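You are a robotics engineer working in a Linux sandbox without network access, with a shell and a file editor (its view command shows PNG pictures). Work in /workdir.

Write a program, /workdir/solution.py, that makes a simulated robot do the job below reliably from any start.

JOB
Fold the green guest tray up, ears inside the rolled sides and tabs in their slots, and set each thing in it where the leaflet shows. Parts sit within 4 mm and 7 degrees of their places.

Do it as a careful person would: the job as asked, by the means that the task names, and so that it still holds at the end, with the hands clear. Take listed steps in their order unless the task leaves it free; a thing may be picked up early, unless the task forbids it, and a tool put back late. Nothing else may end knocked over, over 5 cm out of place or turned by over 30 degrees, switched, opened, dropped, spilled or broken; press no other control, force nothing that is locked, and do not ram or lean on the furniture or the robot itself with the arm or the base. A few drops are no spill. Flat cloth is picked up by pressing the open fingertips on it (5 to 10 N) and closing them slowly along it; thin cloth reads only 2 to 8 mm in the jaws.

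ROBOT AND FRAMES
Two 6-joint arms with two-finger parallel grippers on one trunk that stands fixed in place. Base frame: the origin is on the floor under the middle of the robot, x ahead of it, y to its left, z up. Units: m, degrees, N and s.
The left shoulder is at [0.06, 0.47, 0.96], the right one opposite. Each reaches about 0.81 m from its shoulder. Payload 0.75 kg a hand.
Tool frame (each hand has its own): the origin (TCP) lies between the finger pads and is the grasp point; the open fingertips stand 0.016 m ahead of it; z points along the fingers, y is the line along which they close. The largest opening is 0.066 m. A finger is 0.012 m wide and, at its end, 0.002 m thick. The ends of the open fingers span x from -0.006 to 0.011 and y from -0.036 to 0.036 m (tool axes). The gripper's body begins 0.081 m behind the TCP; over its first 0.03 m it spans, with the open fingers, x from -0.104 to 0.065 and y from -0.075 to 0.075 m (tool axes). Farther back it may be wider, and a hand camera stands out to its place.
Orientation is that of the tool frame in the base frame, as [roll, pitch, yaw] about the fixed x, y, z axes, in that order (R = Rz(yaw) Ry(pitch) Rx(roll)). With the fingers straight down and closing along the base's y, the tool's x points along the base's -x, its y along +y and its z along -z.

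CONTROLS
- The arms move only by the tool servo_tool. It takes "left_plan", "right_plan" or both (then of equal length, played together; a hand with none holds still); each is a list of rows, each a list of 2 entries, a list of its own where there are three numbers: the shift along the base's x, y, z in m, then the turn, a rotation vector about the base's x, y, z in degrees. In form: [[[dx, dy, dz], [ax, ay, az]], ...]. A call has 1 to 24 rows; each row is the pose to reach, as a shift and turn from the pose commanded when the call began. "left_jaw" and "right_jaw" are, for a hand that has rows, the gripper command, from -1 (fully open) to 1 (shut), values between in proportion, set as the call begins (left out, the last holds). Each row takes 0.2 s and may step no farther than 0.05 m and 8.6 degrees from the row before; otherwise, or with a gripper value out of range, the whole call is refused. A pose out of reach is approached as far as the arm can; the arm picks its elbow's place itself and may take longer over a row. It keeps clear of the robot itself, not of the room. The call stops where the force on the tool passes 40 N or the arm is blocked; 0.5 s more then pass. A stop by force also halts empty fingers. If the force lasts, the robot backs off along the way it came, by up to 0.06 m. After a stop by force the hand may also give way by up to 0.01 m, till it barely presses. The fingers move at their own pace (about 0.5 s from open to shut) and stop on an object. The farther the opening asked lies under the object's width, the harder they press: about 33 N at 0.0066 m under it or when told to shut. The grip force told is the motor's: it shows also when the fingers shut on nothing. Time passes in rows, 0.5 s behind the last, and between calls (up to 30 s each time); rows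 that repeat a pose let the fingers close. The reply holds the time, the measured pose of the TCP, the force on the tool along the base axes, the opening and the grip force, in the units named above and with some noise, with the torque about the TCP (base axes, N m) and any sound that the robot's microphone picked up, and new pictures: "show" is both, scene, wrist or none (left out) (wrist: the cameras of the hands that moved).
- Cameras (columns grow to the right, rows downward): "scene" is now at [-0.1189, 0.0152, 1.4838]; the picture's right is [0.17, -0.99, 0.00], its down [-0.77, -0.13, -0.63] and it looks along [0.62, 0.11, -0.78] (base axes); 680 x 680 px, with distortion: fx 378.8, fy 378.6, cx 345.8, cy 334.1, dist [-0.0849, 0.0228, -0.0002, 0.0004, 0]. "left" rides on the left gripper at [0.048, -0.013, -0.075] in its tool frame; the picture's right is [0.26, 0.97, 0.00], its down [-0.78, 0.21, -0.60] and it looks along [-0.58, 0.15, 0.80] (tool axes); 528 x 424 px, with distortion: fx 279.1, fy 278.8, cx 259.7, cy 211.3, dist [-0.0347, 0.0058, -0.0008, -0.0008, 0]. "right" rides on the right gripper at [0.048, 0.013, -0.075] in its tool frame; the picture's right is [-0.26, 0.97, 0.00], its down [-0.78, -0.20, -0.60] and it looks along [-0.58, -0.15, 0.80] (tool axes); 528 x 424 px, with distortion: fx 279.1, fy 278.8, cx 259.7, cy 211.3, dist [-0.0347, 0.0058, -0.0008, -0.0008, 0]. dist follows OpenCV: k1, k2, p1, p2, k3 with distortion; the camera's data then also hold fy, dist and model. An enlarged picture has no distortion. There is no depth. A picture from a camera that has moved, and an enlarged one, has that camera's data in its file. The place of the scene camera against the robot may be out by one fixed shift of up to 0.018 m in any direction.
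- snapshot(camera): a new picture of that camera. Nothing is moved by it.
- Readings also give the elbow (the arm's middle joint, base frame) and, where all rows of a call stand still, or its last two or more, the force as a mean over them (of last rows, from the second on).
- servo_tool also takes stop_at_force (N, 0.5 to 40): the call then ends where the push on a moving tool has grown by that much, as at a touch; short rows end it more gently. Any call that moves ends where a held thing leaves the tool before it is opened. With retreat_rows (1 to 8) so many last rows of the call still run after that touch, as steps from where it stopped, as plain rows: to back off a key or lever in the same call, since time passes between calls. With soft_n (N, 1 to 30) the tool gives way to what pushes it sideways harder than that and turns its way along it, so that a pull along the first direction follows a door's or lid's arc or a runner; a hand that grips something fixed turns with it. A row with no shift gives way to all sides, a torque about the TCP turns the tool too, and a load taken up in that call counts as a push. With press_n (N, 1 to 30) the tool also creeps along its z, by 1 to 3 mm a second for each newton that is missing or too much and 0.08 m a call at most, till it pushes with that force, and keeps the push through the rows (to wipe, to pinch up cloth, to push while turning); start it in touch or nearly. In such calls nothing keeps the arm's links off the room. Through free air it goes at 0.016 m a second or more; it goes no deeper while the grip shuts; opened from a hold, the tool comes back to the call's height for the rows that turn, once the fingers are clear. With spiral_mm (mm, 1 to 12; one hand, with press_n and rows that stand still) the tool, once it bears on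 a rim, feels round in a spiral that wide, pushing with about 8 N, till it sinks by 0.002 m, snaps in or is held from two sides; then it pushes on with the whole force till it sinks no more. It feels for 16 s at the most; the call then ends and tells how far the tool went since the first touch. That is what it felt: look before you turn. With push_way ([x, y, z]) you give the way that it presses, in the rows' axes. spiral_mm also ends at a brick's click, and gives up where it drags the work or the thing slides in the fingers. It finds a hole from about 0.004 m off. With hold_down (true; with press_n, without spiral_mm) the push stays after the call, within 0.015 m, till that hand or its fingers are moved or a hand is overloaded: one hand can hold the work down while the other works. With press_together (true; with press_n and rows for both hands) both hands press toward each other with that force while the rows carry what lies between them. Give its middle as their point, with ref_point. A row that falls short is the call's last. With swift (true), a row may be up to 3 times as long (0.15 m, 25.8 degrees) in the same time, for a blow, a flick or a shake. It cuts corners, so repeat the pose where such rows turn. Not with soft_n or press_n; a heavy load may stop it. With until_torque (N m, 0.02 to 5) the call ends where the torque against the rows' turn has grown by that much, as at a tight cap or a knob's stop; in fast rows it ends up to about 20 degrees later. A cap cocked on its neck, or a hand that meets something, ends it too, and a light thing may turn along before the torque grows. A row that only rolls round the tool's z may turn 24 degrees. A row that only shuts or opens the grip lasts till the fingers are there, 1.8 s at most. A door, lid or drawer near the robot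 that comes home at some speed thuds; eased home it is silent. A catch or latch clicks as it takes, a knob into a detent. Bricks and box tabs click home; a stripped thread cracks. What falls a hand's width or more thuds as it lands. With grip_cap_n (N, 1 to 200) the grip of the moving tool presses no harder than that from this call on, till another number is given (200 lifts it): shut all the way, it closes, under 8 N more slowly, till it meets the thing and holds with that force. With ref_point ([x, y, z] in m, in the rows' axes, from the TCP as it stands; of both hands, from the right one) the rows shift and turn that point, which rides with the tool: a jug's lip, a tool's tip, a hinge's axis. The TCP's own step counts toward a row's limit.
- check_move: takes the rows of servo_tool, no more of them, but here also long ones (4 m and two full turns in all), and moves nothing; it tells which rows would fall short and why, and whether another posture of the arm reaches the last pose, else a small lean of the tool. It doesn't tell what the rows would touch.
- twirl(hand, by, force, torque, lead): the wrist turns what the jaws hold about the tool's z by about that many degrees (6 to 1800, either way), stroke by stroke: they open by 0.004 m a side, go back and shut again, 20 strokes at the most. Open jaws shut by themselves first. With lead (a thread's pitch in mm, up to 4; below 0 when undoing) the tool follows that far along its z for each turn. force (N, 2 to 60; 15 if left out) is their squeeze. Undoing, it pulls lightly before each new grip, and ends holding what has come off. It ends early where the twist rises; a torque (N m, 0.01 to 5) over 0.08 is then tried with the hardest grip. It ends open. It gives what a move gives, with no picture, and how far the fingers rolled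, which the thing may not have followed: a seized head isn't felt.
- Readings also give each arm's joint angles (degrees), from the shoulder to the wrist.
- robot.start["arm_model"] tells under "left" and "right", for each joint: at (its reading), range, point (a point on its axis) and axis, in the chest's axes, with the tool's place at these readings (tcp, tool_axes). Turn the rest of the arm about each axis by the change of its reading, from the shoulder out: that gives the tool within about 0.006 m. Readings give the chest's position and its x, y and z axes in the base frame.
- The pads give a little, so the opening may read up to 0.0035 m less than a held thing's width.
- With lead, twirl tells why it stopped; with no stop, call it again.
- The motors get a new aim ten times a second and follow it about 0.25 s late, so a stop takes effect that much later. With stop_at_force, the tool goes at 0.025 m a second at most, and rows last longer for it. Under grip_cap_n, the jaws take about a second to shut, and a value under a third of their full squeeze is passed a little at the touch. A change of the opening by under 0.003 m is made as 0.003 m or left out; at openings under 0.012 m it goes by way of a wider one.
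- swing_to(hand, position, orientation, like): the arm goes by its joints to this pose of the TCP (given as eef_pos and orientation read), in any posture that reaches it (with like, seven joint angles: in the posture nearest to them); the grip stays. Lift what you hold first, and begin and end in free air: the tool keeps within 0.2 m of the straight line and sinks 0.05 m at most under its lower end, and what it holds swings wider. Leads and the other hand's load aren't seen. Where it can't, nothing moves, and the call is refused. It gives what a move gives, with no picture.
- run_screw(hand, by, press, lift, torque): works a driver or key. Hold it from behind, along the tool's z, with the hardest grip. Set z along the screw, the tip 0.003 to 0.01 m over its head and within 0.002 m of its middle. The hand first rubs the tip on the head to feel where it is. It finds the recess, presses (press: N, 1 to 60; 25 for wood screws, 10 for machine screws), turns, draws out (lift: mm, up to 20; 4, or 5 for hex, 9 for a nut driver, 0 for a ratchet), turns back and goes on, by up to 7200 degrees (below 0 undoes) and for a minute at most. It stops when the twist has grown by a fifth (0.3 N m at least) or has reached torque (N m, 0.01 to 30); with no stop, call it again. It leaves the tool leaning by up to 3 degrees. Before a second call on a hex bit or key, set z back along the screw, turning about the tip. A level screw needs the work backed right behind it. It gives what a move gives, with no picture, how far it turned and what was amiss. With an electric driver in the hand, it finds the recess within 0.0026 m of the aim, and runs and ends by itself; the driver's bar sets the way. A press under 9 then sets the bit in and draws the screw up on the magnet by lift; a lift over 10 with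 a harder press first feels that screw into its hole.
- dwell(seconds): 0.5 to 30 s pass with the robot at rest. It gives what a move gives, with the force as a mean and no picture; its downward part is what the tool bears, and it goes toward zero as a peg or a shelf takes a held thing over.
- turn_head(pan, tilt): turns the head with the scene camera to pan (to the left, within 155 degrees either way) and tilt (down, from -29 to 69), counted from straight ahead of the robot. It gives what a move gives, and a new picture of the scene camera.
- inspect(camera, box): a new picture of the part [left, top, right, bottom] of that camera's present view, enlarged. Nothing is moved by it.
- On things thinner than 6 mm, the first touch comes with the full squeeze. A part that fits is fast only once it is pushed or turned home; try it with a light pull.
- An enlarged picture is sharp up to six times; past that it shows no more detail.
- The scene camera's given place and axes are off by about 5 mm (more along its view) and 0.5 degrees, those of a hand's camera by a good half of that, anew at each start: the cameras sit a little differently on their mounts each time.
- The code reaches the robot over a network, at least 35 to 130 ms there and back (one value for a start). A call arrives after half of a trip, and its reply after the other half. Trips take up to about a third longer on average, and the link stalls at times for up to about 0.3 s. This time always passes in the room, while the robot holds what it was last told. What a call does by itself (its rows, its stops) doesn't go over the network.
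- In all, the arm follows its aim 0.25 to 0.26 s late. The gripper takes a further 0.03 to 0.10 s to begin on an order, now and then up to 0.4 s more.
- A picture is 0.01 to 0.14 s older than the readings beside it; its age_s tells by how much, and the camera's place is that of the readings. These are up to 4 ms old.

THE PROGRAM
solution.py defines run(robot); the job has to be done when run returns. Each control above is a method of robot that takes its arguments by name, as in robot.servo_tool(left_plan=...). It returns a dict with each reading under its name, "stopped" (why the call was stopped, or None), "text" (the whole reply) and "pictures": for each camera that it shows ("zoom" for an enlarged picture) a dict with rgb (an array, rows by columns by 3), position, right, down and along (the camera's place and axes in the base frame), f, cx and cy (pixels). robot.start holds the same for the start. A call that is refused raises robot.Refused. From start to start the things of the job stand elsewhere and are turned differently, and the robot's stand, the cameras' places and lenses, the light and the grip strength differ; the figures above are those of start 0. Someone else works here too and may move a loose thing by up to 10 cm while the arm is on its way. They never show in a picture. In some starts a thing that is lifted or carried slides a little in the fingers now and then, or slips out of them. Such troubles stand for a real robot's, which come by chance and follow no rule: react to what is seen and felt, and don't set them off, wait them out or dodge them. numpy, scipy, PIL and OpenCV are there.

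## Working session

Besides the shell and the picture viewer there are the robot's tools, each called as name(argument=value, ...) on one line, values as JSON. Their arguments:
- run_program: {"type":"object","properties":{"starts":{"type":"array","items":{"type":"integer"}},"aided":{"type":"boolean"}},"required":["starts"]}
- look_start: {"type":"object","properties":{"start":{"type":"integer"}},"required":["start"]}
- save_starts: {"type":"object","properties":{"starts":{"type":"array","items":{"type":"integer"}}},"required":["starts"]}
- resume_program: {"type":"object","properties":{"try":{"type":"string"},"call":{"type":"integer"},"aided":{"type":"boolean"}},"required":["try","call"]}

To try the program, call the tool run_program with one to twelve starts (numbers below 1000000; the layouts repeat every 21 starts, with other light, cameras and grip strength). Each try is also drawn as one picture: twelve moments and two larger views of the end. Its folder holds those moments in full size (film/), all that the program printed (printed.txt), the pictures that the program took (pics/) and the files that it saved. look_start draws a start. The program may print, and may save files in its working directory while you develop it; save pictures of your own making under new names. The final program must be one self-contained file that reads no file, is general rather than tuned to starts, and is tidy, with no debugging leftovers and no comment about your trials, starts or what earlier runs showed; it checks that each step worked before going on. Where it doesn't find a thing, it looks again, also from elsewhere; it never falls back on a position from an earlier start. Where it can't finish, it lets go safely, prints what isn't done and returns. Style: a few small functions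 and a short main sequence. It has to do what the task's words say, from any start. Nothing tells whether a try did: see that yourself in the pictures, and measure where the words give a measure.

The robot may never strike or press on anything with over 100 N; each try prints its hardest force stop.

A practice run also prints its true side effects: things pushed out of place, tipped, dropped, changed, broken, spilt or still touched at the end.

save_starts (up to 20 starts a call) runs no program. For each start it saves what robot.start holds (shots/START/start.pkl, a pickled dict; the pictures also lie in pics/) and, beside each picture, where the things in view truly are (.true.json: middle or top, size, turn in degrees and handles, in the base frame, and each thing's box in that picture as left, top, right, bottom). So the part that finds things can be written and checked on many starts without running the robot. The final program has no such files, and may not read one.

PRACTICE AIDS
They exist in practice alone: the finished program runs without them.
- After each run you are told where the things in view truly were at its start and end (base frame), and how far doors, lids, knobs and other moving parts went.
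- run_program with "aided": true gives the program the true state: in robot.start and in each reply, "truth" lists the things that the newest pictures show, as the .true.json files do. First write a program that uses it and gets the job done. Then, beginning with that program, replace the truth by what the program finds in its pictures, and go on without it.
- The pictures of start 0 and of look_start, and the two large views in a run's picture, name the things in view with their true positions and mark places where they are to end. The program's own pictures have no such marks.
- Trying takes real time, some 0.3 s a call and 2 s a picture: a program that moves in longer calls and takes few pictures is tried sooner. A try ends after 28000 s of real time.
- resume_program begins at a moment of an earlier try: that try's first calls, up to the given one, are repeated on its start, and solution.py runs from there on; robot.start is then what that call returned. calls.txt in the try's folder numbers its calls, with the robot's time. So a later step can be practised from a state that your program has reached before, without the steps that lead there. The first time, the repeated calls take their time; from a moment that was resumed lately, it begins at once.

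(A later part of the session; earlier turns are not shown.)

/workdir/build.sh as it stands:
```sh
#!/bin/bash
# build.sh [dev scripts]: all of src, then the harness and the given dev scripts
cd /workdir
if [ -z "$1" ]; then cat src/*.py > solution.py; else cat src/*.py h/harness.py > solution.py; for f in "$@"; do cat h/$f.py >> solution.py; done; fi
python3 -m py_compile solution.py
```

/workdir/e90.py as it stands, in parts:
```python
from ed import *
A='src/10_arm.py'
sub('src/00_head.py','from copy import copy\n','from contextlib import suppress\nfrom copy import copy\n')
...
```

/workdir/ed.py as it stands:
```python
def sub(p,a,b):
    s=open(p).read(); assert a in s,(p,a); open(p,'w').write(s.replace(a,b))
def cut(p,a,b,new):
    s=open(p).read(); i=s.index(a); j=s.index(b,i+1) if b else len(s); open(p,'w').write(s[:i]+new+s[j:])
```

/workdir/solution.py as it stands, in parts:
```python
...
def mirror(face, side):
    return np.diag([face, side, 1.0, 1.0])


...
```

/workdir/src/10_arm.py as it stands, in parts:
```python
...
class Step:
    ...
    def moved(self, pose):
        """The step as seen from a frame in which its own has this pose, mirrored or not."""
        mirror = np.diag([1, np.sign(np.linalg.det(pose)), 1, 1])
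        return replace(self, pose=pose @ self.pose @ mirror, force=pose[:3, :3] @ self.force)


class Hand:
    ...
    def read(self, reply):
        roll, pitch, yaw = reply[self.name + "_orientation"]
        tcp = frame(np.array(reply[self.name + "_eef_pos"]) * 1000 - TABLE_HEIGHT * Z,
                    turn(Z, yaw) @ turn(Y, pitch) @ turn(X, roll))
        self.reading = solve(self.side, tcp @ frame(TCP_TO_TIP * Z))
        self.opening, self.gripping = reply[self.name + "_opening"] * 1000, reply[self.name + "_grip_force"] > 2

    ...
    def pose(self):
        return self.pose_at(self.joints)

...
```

```bash
cd /workdir && sed -n 60,200p src/30_tray.py; cat src/40_calib.py
```

```text
def joined(outlines):
    return tuple(np.vstack(part) for part in zip(*outlines))


def chosen(outline, which):
    return tuple(part[which] for part in outline)


RIMS = {name: rim(panel.corners) for name, panel in PANELS.items()}
SLOT_RIMS = joined((points, tangents, -outwards) for points, tangents, outwards in map(rim, SLOTS))


@dataclass
class Tray:
    """The tray's pose (x to the back, y to the left) and the angle of each crease."""
    pose: np.ndarray
    angles: dict = field(default_factory=lambda: dict.fromkeys(PANELS, 0.0))
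    clicked: frozenset = frozenset()        # the sides whose tabs were heard going home
    pressed: tuple = ()                     # a side for each time that its end was pressed down
    printed: int = FRONT                    # the long wall that bears the name

    def placed(self, name):
        """Pose that takes a panel from the flat blank to its place in the tray's frame."""
        panel = PANELS[name]
        if panel.parent is None:
            return np.eye(4)
        return self.placed(panel.parent) @ swing(np.r_[panel.pivot, CARD / 2], panel.axis, self.angles[name])

    def rolled(self, side):
        """The slope of an end's inner panel: 0 in the flat blank, 270 with its tabs in their slots."""
        return sum(self.angles[name, side] for name in ("outer", "top", "inner"))

    def locked(self, side):
        """Whether an end stays rolled, with its tabs heard to click or pressed again and again."""
        return self.rolled(side) > 240 and (side in self.clicked or self.pressed.count(side) > 3)

    @property
    def finished(self):
        return self.locked(LEFT) and self.locked(RIGHT)

    def polygons(self):
        return [apply(self.pose @ self.placed(name), panel.corners) for name, panel in PANELS.items()]

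    def holds(self, point):
        return (np.abs(apply(inverse(self.pose), point))[:2] < [HALF_WIDTH, HALF_LENGTH]).all()

    def between(self, eye, point):
        """The panels whose planes part a point from the eye."""
        return [polygon for polygon in self.polygons()
                if np.prod(([eye, point] - polygon[0]) @ np.cross(*(polygon[1:3] - polygon[0]))) < 0]

    def outline(self, view):
        """The edges at which the green ends in a view, in the tray's frame: the silhouette, slots and cut edges."""
        eye, polygons, rims, cuts = apply(inverse(self.pose), view.eye), [], [], []
        for name, (points, tangents, outwards) in RIMS.items():
            pose = self.placed(name)
            points, tangents, outwards = apply(pose, points), tangents @ pose[:3, :3].T, outwards @ pose[:3, :3].T
            normal = pose[:3, 2] * np.sign(pose[:3, 2] @ (eye - points[0]))
            edge_on = (unit(eye - points) * outwards).sum(1)
            polygons.append(apply(pose, PANELS[name].corners))
            crease = (edge_on > 0) & (np.abs(tangents[:, 0]) > 0.999) & (name[0] in ("outer", "top", "inner"))
            top = (edge_on > 0.4) & (outwards[:, 2] > 0.5) & (name[0] in ("wall", "ear"))
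            surface = points + np.where(crease, -1, 1)[:, None] * normal * CARD / 2
            rims.append(chosen((surface, tangents, outwards), ~top))
            for way in (normal, -normal):
                cuts.append((points[top] + way * CARD / 2, tangents[top], np.tile(-way, (top.sum(), 1))))
        rims, cuts = joined(rims), joined(cuts)
        cuts = joined([SLOT_RIMS, chosen(cuts, covered(eye, polygons, cuts[0] - 2.5 * cuts[2], -np.inf))])
        return joined([chosen(rims, ~covered(eye, polygons, rims[0] + 3 * rims[2], -np.inf)),
                       chosen(cuts, ~covered(eye, polygons, cuts[0], 1.2))])


def covered(eye, polygons, points, depth):
    """Which points are in line with one of some convex polygons, as seen from the eye, and so far behind it."""
    result = np.zeros(len(points), bool)
    for corners in np.array([polygon[[0, 1, 2, 3, -1]] for polygon in polygons]) - eye:
        sides = np.cross(corners, np.roll(corners, -1, 0))
        turning = np.sign(sides[0] @ corners[2])
        away = unit(sides.sum(0)) * turning
        result |= ((points - eye) @ sides.T * turning >= 0).all(1) & ((points - eye - corners[0]) @ away > depth)
    return result


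def green(view):
    red, grn, blue = cv2.split(cv2.GaussianBlur(view.rgb, (0, 0), 0.8))
    return (grn - red > 0.16 * grn + 3) & (grn > 1.05 * blue)


def gripper(view):
    """Mask of the dark parts of the robot."""
    smooth = cv2.GaussianBlur(view.rgb, (0, 0), 0.8)
    return opened((smooth.max(2) < 105) & (np.ptp(smooth, axis=2) < 0.3 * smooth.max(2) + 4) & ~green(view), 5)


def card_mask(view, tray, slack):
    """The green in a view that belongs to the tray and not to the leaflet."""
    expected = grown(view.paint(tray.polygons()), slack)
    mask = np.zeros_like(expected)
    for blob in blobs(green(view), 60):
        if expected[blob].mean() > 0.5:
            mask |= blob
    return mask


def card_sight(view, tray, slack, hidden):
    """A view, the borders of the card in it apart from those along what hides it, and the tray's outline."""
    points, normals = borders(view, view.rgb[..., 1] - view.rgb[..., 0], card_mask(view, tray, slack))
    clear = ~view.sample(grown(hidden, 3), points, 0)
    return view, (points[clear], normals[clear]), tray.outline(view)


def spread_on_table(view, mask):
    """Middle, direction of the short axis and area of a mask that is laid on the table."""
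    points = view.on_level(pixels_of(mask))
    weights = ((points - view.eye) @ view.pose[:3, 2])**3 / (view.eye[2] * view.focal.prod())
    middle = np.average(points, 0, weights)
    short = np.linalg.eigh(np.cov(points[:, :2].T, aweights=weights))[1][:, 0]
    return middle, wrap(np.degrees(np.arctan2(short[1], short[0])), 180), weights.sum()


def roughly_place(view, tray):
    """Shift and turn the tray onto the largest green patch that lies on the table, if there is one."""
    mask = grown(opened(green(view), 3), int(3 * view.scale(500 * X)))
    patches = [spread_on_table(view, blob) for blob in blobs(mask, 800)[:12]]
    patches = [patch for patch in patches if patch[0][0] < 620 and patch[2] > 15000]
    if not patches:
        return False
    middle, direction, _ = max(patches, key=lambda patch: patch[2])
    tray.pose = flat_pose(*middle[:2], direction)
    for _ in range(2):
        drawn, drawn_direction, _ = spread_on_table(view, view.paint(tray.polygons()))
        x, y, _ = tray.pose[:3, 3] + middle - drawn
        tray.pose = flat_pose(x, y, yaw_of(tray.pose) + wrap(direction - drawn_direction, 180))
    return True


# ---------------------------------------------------------------- calibration

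SCENE_SPREAD = [10, 10, 10, 0.6, 0.6, 0.6]
HAND_SPREAD = [2, 1, 1, 4, 2.5, 2.5,        # joints
               5, 3, 2, 0.4, 0.4, 0.1,      # foot of the arm
               3, 3, 3, 0.4, 0.4, 0.4]      # mount of the camera
VIEWPOINTS = [(-90, 120, 120, 5, 90, 180), (-130, 40, 120, 20, 90, 170), (-110, 60, 120, 35, 110, 150),
              (-120, 150, 110, 15, 20, 200), (-40, 190, 150, 10, 180, 135), (-60, 170, 110, 20, 90, 90),
              (30, 260, 130, 0, 90, 90), (-20, 130, 120, 30, 130, 45)]


def finger_outline():
    """The edges of the open fingertips that the hand's camera sees."""
    near, far = np.array([7.8, 33.75, 0.7]), np.array([-2.3, 33.2, 0.7])
    edges = ((near - 0.5 * Y, far, Z - Y), (near, near + [3.9, 9.6, -20], X + Z / 2), (far, far + [-7, 1.9, -20], -Y))
    parts = np.linspace(0.1, 0.9, 8)[:, None]
    outline = joined((start + parts * (end - start), [unit(end - start)] * 8, [unit(outward)] * 8)
                     for start, end, outward in edges)
    return joined([outline, [part * [1, -1, 1] for part in outline]])


def finger_sight(views):
    """What stays dark in all views of a hand is its fingers."""
    darkness = np.clip(150 - np.percentile([view.rgb.max(2) for view in views], 85, axis=0), 0, 100)
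    view = copy(views[0])
    return view, borders(view, darkness.astype(np.float32), darkness > 60), finger_outline()


def photograph_blank(rig, tray, hand):
    """Readings and views of one hand from several places over the blank."""
    shots = []
    for x, y, z, lean, toward, azimuth in VIEWPOINTS:
        step = Step(frame([x, y, z], pointing(lean, toward, azimuth)), WIDEST)
        pose = within_reach(hand.side, step.moved(tray.pose @ mirror(1, hand.side)).pose)
        rig.travel(hand, Step(pose, WIDEST, exact=len(shots) % 3 == 0))
        shots.append((rig.hand_view(hand), hand.reading))
    rig.park(hand)
    return shots


def calibrate(rig, tray, scene, shots):
    """Find the errors of the joints and cameras from pictures of the flat blank."""
    def model(numbers):
        cameras, fingers = [scene.stated @ nudge(numbers[3:9])], []
        for hand, (offsets, foot, mount) in zip(rig.hands, numbers[9:].reshape(2, 3, 6)):
            shoulder = frame(SHOULDER * [1, hand.side, 1])
            hand.offsets, hand.mount_error = offsets, nudge(mount)
            hand.foot_error = shoulder @ nudge(foot) @ inverse(shoulder)
            cameras += [hand.camera(reading, view.stated) for view, reading in shots[hand]]
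            fingers.append((cameras[-1], hand.pose_at(shots[hand][-1][1] + offsets)))
        return [(camera, flat_pose(*numbers[:3])) for camera in cameras] + fingers

    views = [scene] + [view for hand in rig.hands for view, _ in shots[hand]]
    fingers = [finger_sight([view for view, _ in shots[hand]]) for hand in rig.hands]
    numbers = prior = np.r_[tray.pose[:2, 3], yaw_of(tray.pose), np.zeros(42)]
    spread = np.r_[30, 30, 5, SCENE_SPREAD, HAND_SPREAD * 2]
    for slack, extra, gates in ((25, [], (60, 40, 28, 18, 12)), (6, fingers, (12, 12, 7, 4, 2.5, 2, 2))):
        sights = [card_sight(view, tray, slack, gripper(view)) for view in views] + extra
        numbers, shares = fit(model, sights, prior, spread, gates, numbers)
        tray.pose = flat_pose(*numbers[:3])
    if min(shares[0], *np.median(shares[1:len(views)].reshape(2, -1), 1)) < 0.7:
        model(prior)
        raise Setback("the pictures of the blank do not agree")
    rig.scene_error = scene.pose @ inverse(scene.stated)
    for hand in rig.hands:
        hand.aim = hand.joints
```

```bash
cd /workdir && cat src/70_fold.py src/75_steps.py; awk 'length>120 {print FILENAME": "FNR}' src/*.py
```

```text
# ---------------------------------------------------------------- folding moves
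# A move is worked out at a site: x points outward from a crease, y along it, z up.

SET_TIME = 8.0              # a crease that is held bent this long springs back less
WALL_TORQUE = 125.0         # N mm at which the crease of a long wall gives


def wall_site(face, side):
    return mirror(face, side) @ frame([HALF_WIDTH, 0, CARD / 2])


def end_site(side):
    return mirror(1, side) @ flat_pose(0, HALF_LENGTH, 90, CARD / 2)


def arc(angle, radius, along=0.0):
    return np.array([radius * cos(angle), along, radius * sin(angle)])


def tilted(tilt, lean):
    """Axes of a hand that closes across a crease, its body tilted outward and leaning along it."""
    return turn(Y, tilt) @ turn(X, -lean) @ np.array([Y, X, -Z]).T


def touching(point, axes, jaws, spot=(3, 0, 0), **how):
    """Step that brings a spot of the hand to a point."""
    return Step(frame(point - axes @ spot, axes), jaws, **how)


def backed(step, distance, **how):
    return replace(step, pose=step.pose @ frame(-distance * Z), **how)


def raised(step, height, **how):
    return replace(step, pose=frame(height * Z) @ step.pose, **how)


def moved(steps, pose):
    return [step.moved(pose) for step in steps]


def hold_down(side, x, y, lean, force, tilt=0, jaws=0):
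    """Press the fingertips on the card."""
    down = touching([x, y, CARD], tilted(tilt, lean), jaws, (8, 0, 0))
    steps = [raised(down, 90), raised(down, 7, exact=True),
             replace(down, force=-3 * Z, pace=3), replace(down, force=-force * Z)]
    return moved(steps, mirror(1, side))


def let_go(step):
    """Take the hand off what it presses on or pinches."""
    eased = replace(step, force=ZERO, holding=False, exact=False)
    if step.holding:
        return [eased, replace(eased, jaws=30), backed(eased, 70, jaws=30)]
    return [eased, raised(eased, 90)]


def pinch(angle, along, lean):
    """Take a long wall between the fingers."""
    there = touching(arc(angle, 22, along), tilted(90 - angle, lean), 30)
    shut = replace(there, jaws=0, holding=True)
    return [backed(there, 70), backed(there, 25, exact=True), replace(there, exact=True), shut, shut]


def sweep_wall(start, along, tilt, lean):
    """Lift a long wall by its edge with the outer finger and bend it far over, so that it stays up."""
    axes = tilted(tilt, lean)
    depth = min(12, WIDEST * sin(tilt) - 3.5)

    def at(angle, point, **how):
        return touching(point, axes, WIDEST, (3, WIDEST / 2, np.interp(angle, [50, 75], [-depth, 0])), **how)

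    edge, off = arc(start, WALL, along), (6 + depth * sin(tilt)) * X
    steps = [at(0, edge + off + 75 * Z), at(0, edge + off + 20 * Z, exact=True), at(0, edge + off, exact=True)]
    for angle in (4, 10, 20, 30, 40, 50, 60, 75, 90, 105, 120, 132, 143):
        radius, early = np.interp(angle, [45, 75], [WALL, 32]), np.interp(angle, [30, 60], [1, 0])
        spring = WALL_TORQUE * min((angle - start) / (0.75 * start + 12), 1) / radius
        if angle > start + 3:
            steps.append(at(angle, arc(angle, radius, along), force=arc(angle + 90, spring) - 1.2 * early * X, pace=5))
    steps[-1].wait = SET_TIME
    steps += [at(90, arc(angle, 32, along), pace=10) for angle in (120, 100, 80, 60, 50)]
    return steps + [at(90, np.array([35, along, 75]))]


def comb_ear(lean):
    """Comb the ear of an upright wall inward with the inner finger, and bend it on against the wall."""
    def at(inward, beyond, jaws, height=18, **how):
        return touching([-inward, EAR_CREASE + beyond, height], tilted(6, lean), jaws, **how)

    return [at(-48, 30, 46, 90), at(-48, 30, 46, exact=True),
            at(-15, 30, 46, pace=6), at(1, 19, 46, pace=6), at(8, 0, 46, pace=6),
            at(15, -10, 36, pace=4), at(15, -24, 36, pace=4), at(11, -24, 24), at(5, -24, 12),
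            at(7, -20, 22), at(7, -20, 22, 90, pace=10)]


def keep_upright(wall, along, lean):
    """Hold the tray by a long wall and keep that wall upright."""
    steps = pinch(wall, along, lean)
    for angle in np.linspace(wall, 90, 4):
        steps.append(touching(arc(angle, 22, along), tilted(90 - angle, lean), 0, force=-7 * Z, holding=True))
    return steps


def astride(outward, height, jaws, **how):
    """Step with a finger on either side of an end wall."""
    return touching([outward, 0, height], tilted(0, 0), jaws, pace=3, **how)


def roll_flap(outer, inner, tilt):
    """Stand an end flap up with the inner finger and roll it over and down, given the slopes of its two panels."""
    def at(point, tilt, jaws=42, depth=0, pace=6, **how):
        return touching(point, tilted(tilt, 0), jaws, (3, -jaws / 2 - depth / 2, -depth), pace=pace, **how)

    if inner < 100:
        start, first = (outer + inner) / 2, 90
        steps = [at(arc(start, END_FLAP) + 9 * X, tilt, 0, 12, 20, exact=True)]
        for part in np.linspace(0, 1, 9):
            angle, late = start + part * (80 - start), max(2 * part - 1, 0)
            steps.append(at(arc(angle, END_FLAP - 11 * late), tilt, 42 * late, 12 * (1 - late),
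                            force=arc(angle + 120, 1 - late / 2)))
    else:   # it has been rolled before and has sprung back: the outer finger brings the outer panel up
        first = 180
        steps = [at(arc(outer, 44) + arc(min(inner, 170) - 30, 32), tilt, pace=20, exact=True),
                 at([44 * cos(outer) - 26, 0, 49], tilt), at([-34, 0, 49], tilt, force=-X)]
    for angle in range(first, 211, 15):
        steps.append(at([-2, 0, 44] + arc(angle, 27), tilt * max(0, 170 - angle) / 80, force=arc(angle + 90, 1)))
    return [raised(steps[0], 50, exact=False)] + steps + [astride(-5, 22, 36), astride(-6, 11, 32)]


def press_home():
    """Pinch a rolled end together and let the fingers slide down it, which draws its tabs into their slots."""
    sliding = astride(-2.5, 6, 0, force=-12 * Z, squeeze=8)
    return [astride(-4, 11, 22), astride(-2.5, 11, 0), raised(sliding, 5), sliding, sliding,
            astride(-2.5, 6, 0), astride(-3, 8, 26)]


# ---------------------------------------------------------------- folding steps

LEANS = (25, 18, 32, 10, 39)
OVERHANG = 10.0             # how far the front wall has to stick out over the table's edge to be lifted
SLIP = 1.3                  # the fingertips slip on the card, so they have to go this much farther


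def slide(bench, goal):
    """Drag the flat blank to a pose under the fingertips."""
    def stroke(lean):
        press = hold_down(side, 0, 20, lean, 5, jaws=WIDEST)
        drag = replace(press[-1].moved(frame(SLIP * way)), force=2.3 * unit(way) - 5 * Z, pace=7)
        return press + [replace(press[-1], force=drag.force), drag, drag] + let_go(drag)

    way, side = apply(inverse(bench.tray.pose), goal[:3, 3]), bench.sides()[0]
    bench.make(bench.choose(side, map(stroke, (15, 25, 5, 35))))
    bench.tray.pose = goal


def shift(bench, goal):
    """Take the tray by a long wall that stands, and move it to a pose."""
    def moving(side, face, along, lean):
        grip = moved(pinch(bench.tray.angles["wall", face], along, lean), wall_site(face, side))
        path = [grip[-1].moved(flat_pose(*way[:2, 3] * part, yaw_of(way) * part, 2.5)) for part in np.linspace(0, 1, 8)]
        down = raised(path[-1], -2.5, exact=True)
        return grip + [replace(step, pace=8) for step in path] + [down] + let_go(down)

    way = inverse(bench.tray.pose) @ goal
    faces = [face for face in (FRONT, BACK) if bench.tray.angles["wall", face] > STANDING]
    moves = (bench.choose(side, (moving(side, *option) for option in product(faces, (0, 40), (10, 0, 20, 30, -10))))
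             for side in bench.sides())
    bench.make(roomiest(moves, lambda move: move.room, SNUG)[0])
    bench.tray.pose = goal


def fold_wall(bench, face):
    """Hold the base down and fold a long wall up, from a point of its edge that a fingertip gets under."""
    def holds(side):
        for along, lean in product((50, 70, 85), (32, 25, 39)):
            yield hold_down(side, face * (4 - jaws / 2), along, lean, 14, jaws=jaws)

    def sweeps(side):
        site = wall_site(face, side)
        for tilt, along, lean in product((19, 14, 9), (0, 20, 45), LEANS):
            if start > CREASED or apply(bench.tray.pose @ site, arc(0, WALL, along))[0] < bench.edge - 4:
                yield moved(sweep_wall(start, along, tilt, lean), site)

    start, jaws = bench.tray.angles["wall", face], 26 if bench.tray.angles["wall", -face] > STANDING else 48
    bench.make_pair(holds, sweeps, bench.sides())


def crease_back_wall(bench):
    """Tip the tray up against its back wall, which then stands off the table enough for a fingertip."""
    def tipping(side, along, lean):
        grip = moved(pinch(bench.tray.angles["wall", FRONT], along, lean), wall_site(FRONT, side))
        crease, tip, axes = np.array([HALF_WIDTH, 0, CARD / 2]), grip[-1].pose[:3, 3], grip[-1].pose[:3, :3]
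        angles = np.r_[2:56:2, 55, 51:14:-3]
        path = [frame(apply(swing(crease, Y, angle), tip), turn(Y, max(angle - 8, 0)) @ axes) for angle in angles]
        return grip + [replace(grip[-1], pose=pose, wait=SET_TIME * (angle == 55)) for pose, angle in zip(path, angles)]

    hold, tip = bench.choose_pair(
        lambda side: (hold_down(side, 76, along, lean, 7, tilt)
                      for tilt, along, lean in product((20, 15), (50, 70), LEANS)),
        lambda side: (tipping(side, *option) for option in product((40, 55), LEANS)), bench.sides())
    bench.make(hold)
    bench.make(tip)
    bench.go(hold.side, let_go(hold.steps[-1]))
    bench.go(tip.side, tip.steps[10:3:-1] + let_go(tip.steps[4]))
    bench.tray.angles = bench.tray.angles | {("wall", BACK): 23}


def wall_holds(bench, faces):
    """For either hand, the ways to keep one of these long walls upright."""
    return lambda side: (moved(keep_upright(bench.tray.angles["wall", face], along, lean), wall_site(face, side))
                         for face, along, lean in product(faces, (55, 75), (22, 14, 30, 6)))


def fold_ear(bench, face, side):
    bench.make_pair(wall_holds(bench, [face]),
                    lambda side: (moved(comb_ear(lean), wall_site(face, side)) for lean in (12, 20, 4, 28)), [side])


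def crease_end(bench, side):
    """Tip the tray up against an end flap, which then stands off the table."""
    def tipping(top, face, along, lean):
        grip = moved(keep_upright(bench.tray.angles["wall", face], along, lean), wall_site(face, side))
        crease = np.array([0, HALF_LENGTH * side, CARD / 2])
        path = [replace(grip[-1].moved(frame(-75 * side * (1 - cos(angle)) * Y) @ swing(crease, X, -side * angle)),
                        force=-Z, wait=SET_TIME * (angle == top)) for angle in np.r_[2:top + 1:2, top - 3:0:-3, 0]]
        return grip + path + let_go(grip[-1])

    ways = product((70, 62, 54), (FRONT, BACK), (0, 20, 45), (0, 8, -10, 16))
    bench.make(bench.choose(side, (tipping(*way) for way in ways)))


def roll_end(bench, side):
    """Roll an end flap over the ears and press it till its tabs click."""
    angles, site = bench.tray.angles, end_site(side)
    hold, roll = bench.choose_pair(
        wall_holds(bench, sorted((FRONT, BACK), key=lambda face: angles["wall", face])),
        lambda side: (moved(roll_flap(angles["outer", side], bench.tray.rolled(side), tilt) + press_home(), site)
                      for tilt in (26, 18, 10)), [side])
    bench.make_hold(hold)
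    bench.rig.clicks = 0
    bench.make(roll)
    for _ in range(2):
        if not bench.rig.clicks:
            bench.go(side, moved(press_home(), site))
    bench.tray.pressed += (side,)
    if bench.rig.clicks:
        bench.tray.clicked |= {side}
    for move in (roll, hold):
        bench.go(move.side, let_go(move.steps[-1]))
```

```bash
cd /workdir && python3 - <<'E'
exec(open('ed.py').read())
sub('src/10_arm.py',"""        mirror = np.diag([1, np.sign(np.linalg.det(pose)), 1, 1])
        return replace(self, pose=pose @ self.pose @ mirror, force=pose[:3, :3] @ self.force)
""","""        handedness = mirror(1, np.sign(np.linalg.det(pose)))
        return replace(self, pose=pose @ self.pose @ handedness, force=pose[:3, :3] @ self.force)
""")
E
./build.sh && cp solution.py sol_1110.py && wc -l solution.py && grep -n 'open(\|pickle\|truth' solution.py
```

```text
1972 solution.py
```

run_program(starts=[89,91,92,93,94,95,96,98,99,100,101,103])

```text
start 89: the program ran to its end; ended at 1540 s after 620 calls; force stops 1, the hardest at 40 N; side effects: none; picture: runs/080_start89/film.png
truly, at the start (base frame, m): green guest tray middle [0.437, -0.02, 0.741], turned -96.0 degrees; mouthwash middle [0.483, -0.284, 0.776], turned -2.0 degrees; hand lotion middle [0.592, 0.191, 0.776], turned -15.0 degrees; guest soap middle [0.354, 0.185, 0.751], turned 102.0 degrees; cotton pad box middle [0.395, -0.269, 0.752], turned -104.0 degrees; lip balm tin middle [0.437, 0.229, 0.75], turned -98.0 degrees; green guest tray right inner wall middle [0.42, -0.192, 0.741], turned to -0.0 degrees (shut 90.0, open 0.0); green guest tray right wall top middle [0.422, -0.169, 0.741], turned to -0.0 degrees (shut 90.0, open 0.0); green guest tray right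 outer wall middle [0.424, -0.146, 0.741], turned to 0.0 degrees (shut 90.0, open 0.0); green guest tray right back ear middle [0.499, -0.154, 0.741], turned to 0.0 degrees (shut 90.0, open 0.0); green guest tray right front ear middle [0.349, -0.139, 0.741], turned to 0.0 degrees (shut 90.0, open 0.0); guest tray leaflet middle [0.622, -0.081, 0.888], turned -91.0 degrees; green guest tray left front ear middle [0.375, 0.114, 0.741], turned to -0.0 degrees (shut 90.0, open 0.0); green guest tray left wall top middle [0.452, 0.13, 0.741], turned to -0.0 degrees (shut 90.0, open 0.0); green guest tray left outer wall middle [0.45, 0.106, 0.741], turned to 0.0 degrees (shut 90.0, open 0.0); green guest tray left inner wall middle [0.455, 0.152, 0.741], turned to -0.0 degrees (shut 90.0, open 0.0)
truly, at the end (base frame, m): green guest tray middle [0.381, -0.023, 0.741], turned -92.0 degrees; mouthwash middle [0.411, 0.033, 0.778], turned 161.0 degrees; hand lotion middle [0.409, -0.023, 0.778], turned -33.0 degrees; guest soap middle [0.357, 0.018, 0.753], turned 88.0 degrees; cotton pad box middle [0.355, -0.063, 0.754], turned -92.0 degrees; lip balm tin middle [0.404, -0.08, 0.752], turned -160.0 degrees; large flush button middle [0.372, 0.465, 0.761], turned -90.0 degrees; small flush button middle [0.372, 0.392, 0.761], turned -90.0 degrees; small trim ring middle [0.372, 0.319, 0.754], turned -90.0 degrees; cover plate middle [0.496, 0.381, 0.767], turned -90.0 degrees; back plate middle [0.472, 0.615, 0.769], turned -90.0 degrees; flush plate board middle [0.502, 0.605, 0.749], turned -90.0 degrees; flush plate leaflet middle [0.634, 0.545, 0.897], turned -90.0 degrees; green guest tray right wall top middle [0.378, -0.127, 0.783], turned to 89.5 degrees (shut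 90.0, open 0.0); green guest tray right outer wall middle [0.377, -0.129, 0.762], turned to 89.4 degrees (shut 90.0, open 0.0); green guest tray right front ear middle [0.345, -0.126, 0.761], turned to 89.5 degrees (shut 90.0, open 0.0)
truly, parts that move: green guest tray right inner wall turns from 90 (shut) to 0 (open) degrees: -0 at the start, -0 to 109.7 on the way, 90.9 at the end; green guest tray right wall top turns from 90 (shut) to 0 (open) degrees: -0 at the start, -0 to 101.4 on the way, 89.5 at the end; green guest tray right outer wall turns from 90 (shut) to 0 (open) degrees: 0 at the start, 0 to 90 on the way, 89.4 at the end; green guest tray right back ear turns from 90 (shut) to 0 (open) degrees: 0 at the start, -63.1 to 164.7 on the way, 89.5 at the end; green guest tray right front ear turns from 90 (shut) to 0 (open) degrees: 0 at the start, -45.2 to 163 on the way, 89.5 at the end; green guest tray left front ear turns from 90 (shut) to 0 (open) degrees: -0 at the start, -45.2 to 165.6 on the way, 89.5 at the end; green guest tray left wall top turns from 90 (shut) to 0 (open) degrees: -0 at the start, -0 to 101.4 on the way, 89.5 at the end; green guest tray left outer wall turns from 90 (shut) to 0 (open) degrees: 0 at the start, 0 to 90.2 on the way, 89.4 at the end
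Setback: stopped in row 13 (right hand): the force on the tool passed its limit at 40 N (the readings are from after the stop); the commanded pose is now the measured one
Setback: the cotton pad box is not where it was
The tray is folded and filled.

start 91: the program ran to its end; ended at 1549 s after 619 calls; force stops 0; side effects: none; picture: runs/080_start91/film.png
truly, at the start (base frame, m): green guest tray middle [0.452, -0.073, 0.741], turned -106.0 degrees; mouthwash middle [0.544, -0.305, 0.776], turned -22.0 degrees; hand lotion middle [0.639, 0.179, 0.776], turned 81.0 degrees; guest soap middle [0.445, 0.155, 0.751], turned 37.0 degrees; cotton pad box middle [0.453, -0.351, 0.752], turned 129.0 degrees; lip balm tin middle [0.541, 0.172, 0.75], turned -62.0 degrees; green guest tray left front ear middle [0.415, 0.07, 0.741], turned to -0.0 degrees (shut 90.0, open 0.0); green guest tray right front ear middle [0.345, -0.175, 0.741], turned to 0.0 degrees (shut 90.0, open 0.0); green guest tray right inner wall middle [0.405, -0.24, 0.741], turned to -0.0 degrees (shut 90.0, open 0.0); green guest tray right wall top middle [0.411, -0.218, 0.741], turned to -0.0 degrees (shut 90.0, open 0.0); green guest tray right outer wall middle [0.417, -0.195, 0.741], turned to 0.0 degrees (shut 90.0, open 0.0); green guest tray left inner wall middle [0.5, 0.093, 0.741], turned to -0.0 degrees (shut 90.0, open 0.0); small trim ring middle [0.422, 0.269, 0.754], turned -90.0 degrees; green guest tray left wall top middle [0.494, 0.071, 0.741], turned to -0.0 degrees (shut 90.0, open 0.0); green guest tray left outer wall middle [0.487, 0.049, 0.741], turned to 0.0 degrees (shut 90.0, open 0.0); green guest tray right back ear middle [0.49,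 -0.216, 0.741], turned to 0.0 degrees (shut 90.0, open 0.0)
truly, at the end (base frame, m): green guest tray middle [0.418, -0.062, 0.741], turned -92.0 degrees; mouthwash middle [0.446, -0.007, 0.778], turned 111.0 degrees; hand lotion middle [0.445, -0.063, 0.778], turned 79.0 degrees; guest soap middle [0.392, -0.02, 0.753], turned 89.0 degrees; cotton pad box middle [0.39, -0.104, 0.754], turned 88.0 degrees; lip balm tin middle [0.441, -0.117, 0.752], turned 159.0 degrees; large flush button middle [0.422, 0.415, 0.761], turned -90.0 degrees; small flush button middle [0.422, 0.342, 0.761], turned -90.0 degrees; small trim ring middle [0.422, 0.269, 0.754], turned -90.0 degrees; back plate middle [0.522, 0.565, 0.769], turned -90.0 degrees; cover plate middle [0.546, 0.331, 0.767], turned -90.0 degrees; flush plate board middle [0.552, 0.555, 0.749], turned -90.0 degrees; green guest tray right wall top middle [0.415, -0.166, 0.783], turned to 90.1 degrees (shut 90.0, open 0.0); green guest tray right front ear middle [0.383, -0.165, 0.761], turned to 89.5 degrees (shut 90.0, open 0.0); green guest tray right outer wall middle [0.415, -0.168, 0.762], turned to 89.4 degrees (shut 90.0, open 0.0); green guest tray right inner wall middle [0.415, -0.163, 0.762], turned to 90.3 degrees (shut 90.0, open 0.0)
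truly, parts that move: green guest tray left front ear turns from 90 (shut) to 0 (open) degrees: -0 at the start, -35.6 to 163.7 on the way, 89.5 at the end; green guest tray right front ear turns from 90 (shut) to 0 (open) degrees: 0 at the start, -35.6 to 162.2 on the way, 89.5 at the end; green guest tray right inner wall turns from 90 (shut) to 0 (open) degrees: -0 at the start, -0 to 103.4 on the way, 90.3 at the end; green guest tray right wall top turns from 90 (shut) to 0 (open) degrees: -0 at the start, -0 to 102 on the way, 90.1 at the end; green guest tray right outer wall turns from 90 (shut) to 0 (open) degrees: 0 at the start, 0 to 89.6 on the way, 89.4 at the end; green guest tray left inner wall turns from 90 (shut) to 0 (open) degrees: -0 at the start, -0 to 110.7 on the way, 90.9 at the end; green guest tray left wall top turns from 90 (shut) to 0 (open) degrees: -0 at the start, -0 to 101.9 on the way, 89 at the end; green guest tray left outer wall turns from 90 (shut) to 0 (open) degrees: 0 at the start, 0 to 90 on the way, 89.4 at the end
The tray is folded and filled.

start 92: the program ran to its end; ended at 1706 s after 655 calls; force stops 2, the hardest at 40 N; side effects: none; picture: runs/080_start92/film.png
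truly, at the start (base frame, m): green guest tray middle [0.411, -0.006, 0.741], turned -105.0 degrees; mouthwash middle [0.481, -0.293, 0.776], turned -102.0 degrees; hand lotion middle [0.625, 0.231, 0.776], turned -54.0 degrees; guest soap middle [0.387, 0.229, 0.751], turned -102.0 degrees; cotton pad box middle [0.369, -0.282, 0.752], turned 68.0 degrees; lip balm tin middle [0.47, 0.21, 0.75], turned -83.0 degrees; green guest tray right inner wall middle [0.367, -0.173, 0.741], turned to -0.0 degrees (shut 90.0, open 0.0); green guest tray right wall top middle [0.373, -0.151, 0.741], turned to -0.0 degrees (shut 90.0, open 0.0); green guest tray right outer wall middle [0.379, -0.129, 0.741], turned to 0.0 degrees (shut 90.0, open 0.0); green guest tray right back ear middle [0.452, -0.149, 0.741], turned to 0.0 degrees (shut 90.0, open 0.0); green guest tray right front ear middle [0.306, -0.11, 0.741], turned to 0.0 degrees (shut 90.0, open 0.0); green guest tray left front ear middle [0.371, 0.136, 0.741], turned to -0.0 degrees (shut 90.0, open 0.0); green guest tray front wall middle [0.337, 0.014, 0.741], turned to -0.0 degrees (shut 90.0, open 0.0); green guest tray left outer wall middle [0.444, 0.117, 0.741], turned to 0.0 degrees (shut 90.0, open 0.0); green guest tray left wall top middle [0.45, 0.139, 0.741], turned to -0.0 degrees (shut 90.0, open 0.0); green guest tray left inner wall middle [0.456, 0.161, 0.741], turned to -0.0 degrees (shut 90.0, open 0.0)
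truly, at the end (base frame, m): green guest tray middle [0.395, -0.007, 0.741], turned -90.0 degrees; mouthwash middle [0.422, 0.048, 0.778], turned 32.0 degrees; hand lotion middle [0.423, -0.008, 0.778], turned -25.0 degrees; guest soap middle [0.368, 0.035, 0.753], turned -90.0 degrees; cotton pad box middle [0.368, -0.049, 0.754], turned 89.0 degrees; lip balm tin middle [0.419, -0.062, 0.752], turned 51.0 degrees; large flush button middle [0.372, 0.465, 0.761], turned -90.0 degrees; small flush button middle [0.372, 0.392, 0.761], turned -90.0 degrees; small trim ring middle [0.372, 0.319, 0.754], turned -90.0 degrees; cover plate middle [0.496, 0.381, 0.767], turned -90.0 degrees; back plate middle [0.472, 0.615, 0.769], turned -90.0 degrees; flush plate board middle [0.502, 0.605, 0.749], turned -90.0 degrees; flush plate leaflet middle [0.634, 0.545, 0.897], turned -90.0 degrees; green guest tray right wall top middle [0.394, -0.111, 0.783], turned to 89.4 degrees (shut 90.0, open 0.0); green guest tray right front ear middle [0.362, -0.111, 0.761], turned to 89.5 degrees (shut 90.0, open 0.0); green guest tray right outer wall middle [0.394, -0.113, 0.762], turned to 89.4 degrees (shut 90.0, open 0.0)
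truly, parts that move: green guest tray right inner wall turns from 90 (shut) to 0 (open) degrees: -0 at the start, -0 to 107.3 on the way, 91 at the end; green guest tray right wall top turns from 90 (shut) to 0 (open) degrees: -0 at the start, -0 to 101.4 on the way, 89.4 at the end; green guest tray right outer wall turns from 90 (shut) to 0 (open) degrees: 0 at the start, 0 to 89.7 on the way, 89.4 at the end; green guest tray right back ear turns from 90 (shut) to 0 (open) degrees: 0 at the start, -68 to 168.2 on the way, 89.5 at the end; green guest tray right front ear turns from 90 (shut) to 0 (open) degrees: 0 at the start, -32.3 to 164.5 on the way, 89.5 at the end; green guest tray left front ear turns from 90 (shut) to 0 (open) degrees: -0 at the start, -32.3 to 161.8 on the way, 89.5 at the end; green guest tray front wall turns from 90 (shut) to 0 (open) degrees: -0 at the start, -0 to 150.5 on the way, 89.4 at the end; green guest tray left outer wall turns from 90 (shut) to 0 (open) degrees: 0 at the start, 0 to 89.8 on the way, 89.4 at the end
Setback: stopped in row 15 (left hand): the force on the tool passed its limit at 40 N (the readings are from after the stop); the commanded pose is now the measured one
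Setback: stopped in row 9 (right hand): the force on the tool passed its limit at 40 N (the readings are from after the stop); the commanded pose is now the measured one
The tray is folded and filled.

start 93: the program ran to its end; ended at 1551 s after 594 calls; force stops 0; side effects: none; picture: runs/080_start93/film.png
truly, at the start (base frame, m): green guest tray middle [0.44, 0.057, 0.741], turned -100.0 degrees; mouthwash middle [0.344, -0.151, 0.776], turned -65.0 degrees; hand lotion middle [0.402, 0.296, 0.776], turned 113.0 degrees; guest soap middle [0.619, 0.327, 0.751], turned -55.0 degrees; cotton pad box middle [0.412, -0.194, 0.752], turned 180.0 degrees; lip balm tin middle [0.515, 0.322, 0.75], turned -91.0 degrees; green guest tray right front ear middle [0.345, -0.056, 0.741], turned to 0.0 degrees (shut 90.0, open 0.0); green guest tray right wall top middle [0.416, -0.091, 0.741], turned to -0.0 degrees (shut 90.0, open 0.0); green guest tray right outer wall middle [0.419, -0.068, 0.741], turned to 0.0 degrees (shut 90.0, open 0.0); green guest tray right inner wall middle [0.412, -0.114, 0.741], turned to -0.0 degrees (shut 90.0, open 0.0); green guest tray left front ear middle [0.387, 0.195, 0.741], turned to -0.0 degrees (shut 90.0, open 0.0); green guest tray front wall middle [0.364, 0.07, 0.741], turned to -0.0 degrees (shut 90.0, open 0.0); green guest tray right back ear middle [0.494, -0.081, 0.741], turned to 0.0 degrees (shut 90.0, open 0.0); green guest tray left wall top middle [0.465, 0.205, 0.741], turned to -0.0 degrees (shut 90.0, open 0.0); green guest tray left outer wall middle [0.461, 0.182, 0.741], turned to 0.0 degrees (shut 90.0, open 0.0); green guest tray left inner wall middle [0.469, 0.228, 0.741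], turned to -0.0 degrees (shut 90.0, open 0.0)
truly, at the end (base frame, m): green guest tray middle [0.396, 0.043, 0.741], turned -91.0 degrees; mouthwash middle [0.423, 0.099, 0.778], turned 99.0 degrees; hand lotion middle [0.422, 0.041, 0.778], turned 127.0 degrees; guest soap middle [0.371, 0.084, 0.753], turned -91.0 degrees; cotton pad box middle [0.37, 0.002, 0.754], turned 89.0 degrees; lip balm tin middle [0.422, -0.012, 0.752], turned 14.0 degrees; small flush button middle [0.372, 0.492, 0.761], turned -90.0 degrees; small trim ring middle [0.372, 0.419, 0.754], turned -90.0 degrees; large flush button middle [0.372, 0.565, 0.761], turned -90.0 degrees; cover plate middle [0.496, 0.481, 0.767], turned -90.0 degrees; green guest tray left wall top middle [0.397, 0.146, 0.783], turned to 89.5 degrees (shut 90.0, open 0.0); back plate middle [0.472, 0.715, 0.769], turned -90.0 degrees; green guest tray left outer wall middle [0.397, 0.149, 0.762], turned to 89.4 degrees (shut 90.0, open 0.0); flush plate leaflet middle [0.634, 0.645, 0.897], turned -90.0 degrees; green guest tray left inner wall middle [0.397, 0.144, 0.762], turned to 90.4 degrees (shut 90.0, open 0.0); flush plate board middle [0.502, 0.705, 0.749], turned -90.0 degrees
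truly, parts that move: green guest tray right front ear turns from 90 (shut) to 0 (open) degrees: 0 at the start, -29.2 to 163.8 on the way, 89.5 at the end; green guest tray right wall top turns from 90 (shut) to 0 (open) degrees: -0 at the start, -0 to 101.6 on the way, 89.2 at the end; green guest tray right outer wall turns from 90 (shut) to 0 (open) degrees: 0 at the start, 0 to 89.7 on the way, 89.4 at the end; green guest tray right inner wall turns from 90 (shut) to 0 (open) degrees: -0 at the start, -0 to 105.9 on the way, 91.2 at the end; green guest tray left front ear turns from 90 (shut) to 0 (open) degrees: -0 at the start, -29.2 to 165 on the way, 89.5 at the end; green guest tray front wall turns from 90 (shut) to 0 (open) degrees: -0 at the start, -0 to 149.9 on the way, 89.9 at the end; green guest tray right back ear turns from 90 (shut) to 0 (open) degrees: 0 at the start, -42.5 to 167.2 on the way, 89.5 at the end; green guest tray left wall top turns from 90 (shut) to 0 (open) degrees: -0 at the start, -0 to 103.6 on the way, 89.5 at the end
The tray is folded and filled.

start 94: the program ran to its end; ended at 1448 s after 591 calls; force stops 0; side effects: none; picture: runs/080_start94/film.png
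truly, at the start (base frame, m): green guest tray middle [0.485, 0.009, 0.741], turned -66.0 degrees; mouthwash middle [0.537, -0.22, 0.776], turned 176.0 degrees; hand lotion middle [0.71, 0.264, 0.776], turned -88.0 degrees; guest soap middle [0.623, 0.284, 0.751], turned 167.0 degrees; cotton pad box middle [0.427, -0.216, 0.752], turned 108.0 degrees; lip balm tin middle [0.548, 0.26, 0.75], turned -78.0 degrees; green guest tray left front ear middle [0.365, 0.095, 0.741], turned to -0.0 degrees (shut 90.0, open 0.0); green guest tray left inner wall middle [0.415, 0.167, 0.741], turned to -0.0 degrees (shut 90.0, open 0.0); green guest tray left wall top middle [0.424, 0.146, 0.741], turned to -0.0 degrees (shut 90.0, open 0.0); green guest tray left outer wall middle [0.434, 0.125, 0.741], turned to 0.0 degrees (shut 90.0, open 0.0); green guest tray left back ear middle [0.503, 0.156, 0.741], turned to 0.0 degrees (shut 90.0, open 0.0); green guest tray front wall middle [0.415, -0.023, 0.741], turned to -0.0 degrees (shut 90.0, open 0.0); green guest tray right front ear middle [0.468, -0.138, 0.741], turned to 0.0 degrees (shut 90.0, open 0.0); small trim ring middle [0.422, 0.369, 0.754], turned -90.0 degrees; green guest tray back wall middle [0.556, 0.04, 0.741], turned to -0.0 degrees (shut 90.0, open 0.0); green guest tray right outer wall middle [0.537, -0.107, 0.741], turned to 0.0 degrees (shut 90.0, open 0.0)
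truly, at the end (base frame, m): green guest tray middle [0.42, 0.033, 0.741], turned -89.0 degrees; mouthwash middle [0.446, 0.087, 0.778], turned -33.0 degrees; hand lotion middle [0.447, 0.035, 0.778], turned -73.0 degrees; guest soap middle [0.393, 0.075, 0.753], turned 91.0 degrees; cotton pad box middle [0.393, -0.01, 0.754], turned 90.0 degrees; lip balm tin middle [0.447, -0.023, 0.752], turned 42.0 degrees; small flush button middle [0.422, 0.442, 0.761], turned -90.0 degrees; large flush button middle [0.422, 0.515, 0.761], turned -90.0 degrees; small trim ring middle [0.422, 0.369, 0.754], turned -90.0 degrees; cover plate middle [0.546, 0.431, 0.767], turned -90.0 degrees; back plate middle [0.522, 0.665, 0.769], turned -90.0 degrees; green guest tray left wall top middle [0.418, 0.137, 0.783], turned to 89.8 degrees (shut 90.0, open 0.0); flush plate board middle [0.552, 0.655, 0.749], turned -90.0 degrees; green guest tray left outer wall middle [0.418, 0.139, 0.762], turned to 89.4 degrees (shut 90.0, open 0.0); green guest tray left inner wall middle [0.418, 0.134, 0.762], turned to 90.0 degrees (shut 90.0, open 0.0); flush plate leaflet middle [0.684, 0.595, 0.897], turned -90.0 degrees
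truly, parts that move: green guest tray left front ear turns from 90 (shut) to 0 (open) degrees: -0 at the start, -55.5 to 164.6 on the way, 89.5 at the end; green guest tray left inner wall turns from 90 (shut) to 0 (open) degrees: -0 at the start, -0 to 107.4 on the way, 90 at the end; green guest tray left wall top turns from 90 (shut) to 0 (open) degrees: -0 at the start, -0 to 100.9 on the way, 89.8 at the end; green guest tray left outer wall turns from 90 (shut) to 0 (open) degrees: 0 at the start, 0 to 89.7 on the way, 89.4 at the end; green guest tray left back ear turns from 90 (shut) to 0 (open) degrees: 0 at the start, -26.9 to 166.5 on the way, 89.5 at the end; green guest tray front wall turns from 90 (shut) to 0 (open) degrees: -0 at the start, -0 to 155.9 on the way, 89.4 at the end; green guest tray right front ear turns from 90 (shut) to 0 (open) degrees: 0 at the start, -55.5 to 164.4 on the way, 89.5 at the end; green guest tray back wall turns from 90 (shut) to 0 (open) degrees: -0 at the start, -0 to 148.3 on the way, 90.3 at the end
The tray is folded and filled.

start 95: the program ran to its end; ended at 1488 s after 533 calls; force stops 0; side effects: none; picture: runs/080_start95/film.png
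truly, at the start (base frame, m): green guest tray middle [0.39, 0.067, 0.741], turned -80.0 degrees; mouthwash middle [0.413, -0.161, 0.776], turned 72.0 degrees; hand lotion middle [0.563, 0.372, 0.776], turned -59.0 degrees; guest soap middle [0.344, 0.371, 0.751], turned 20.0 degrees; cotton pad box middle [0.311, -0.146, 0.752], turned 128.0 degrees; lip balm tin middle [0.476, 0.365, 0.75], turned -70.0 degrees; cover plate middle [0.446, 0.531, 0.767], turned -90.0 degrees; small trim ring middle [0.322, 0.469, 0.754], turned -90.0 degrees; green guest tray right front ear middle [0.337, -0.072, 0.741], turned to 0.0 degrees (shut 90.0, open 0.0); green guest tray right outer wall middle [0.412, -0.059, 0.741], turned to 0.0 degrees (shut 90.0, open 0.0); green guest tray right wall top middle [0.416, -0.082, 0.741], turned to -0.0 degrees (shut 90.0, open 0.0); small flush button middle [0.322, 0.542, 0.761], turned -90.0 degrees; green guest tray left inner wall middle [0.361, 0.237, 0.741], turned to -0.0 degrees (shut 90.0, open 0.0); green guest tray front wall middle [0.314, 0.053, 0.741], turned to -0.0 degrees (shut 90.0, open 0.0); green guest tray left back ear middle [0.443, 0.205, 0.741], turned to 0.0 degrees (shut 90.0, open 0.0); green guest tray right inner wall middle [0.42, -0.104, 0.741], turned to -0.0 degrees (shut 90.0, open 0.0)
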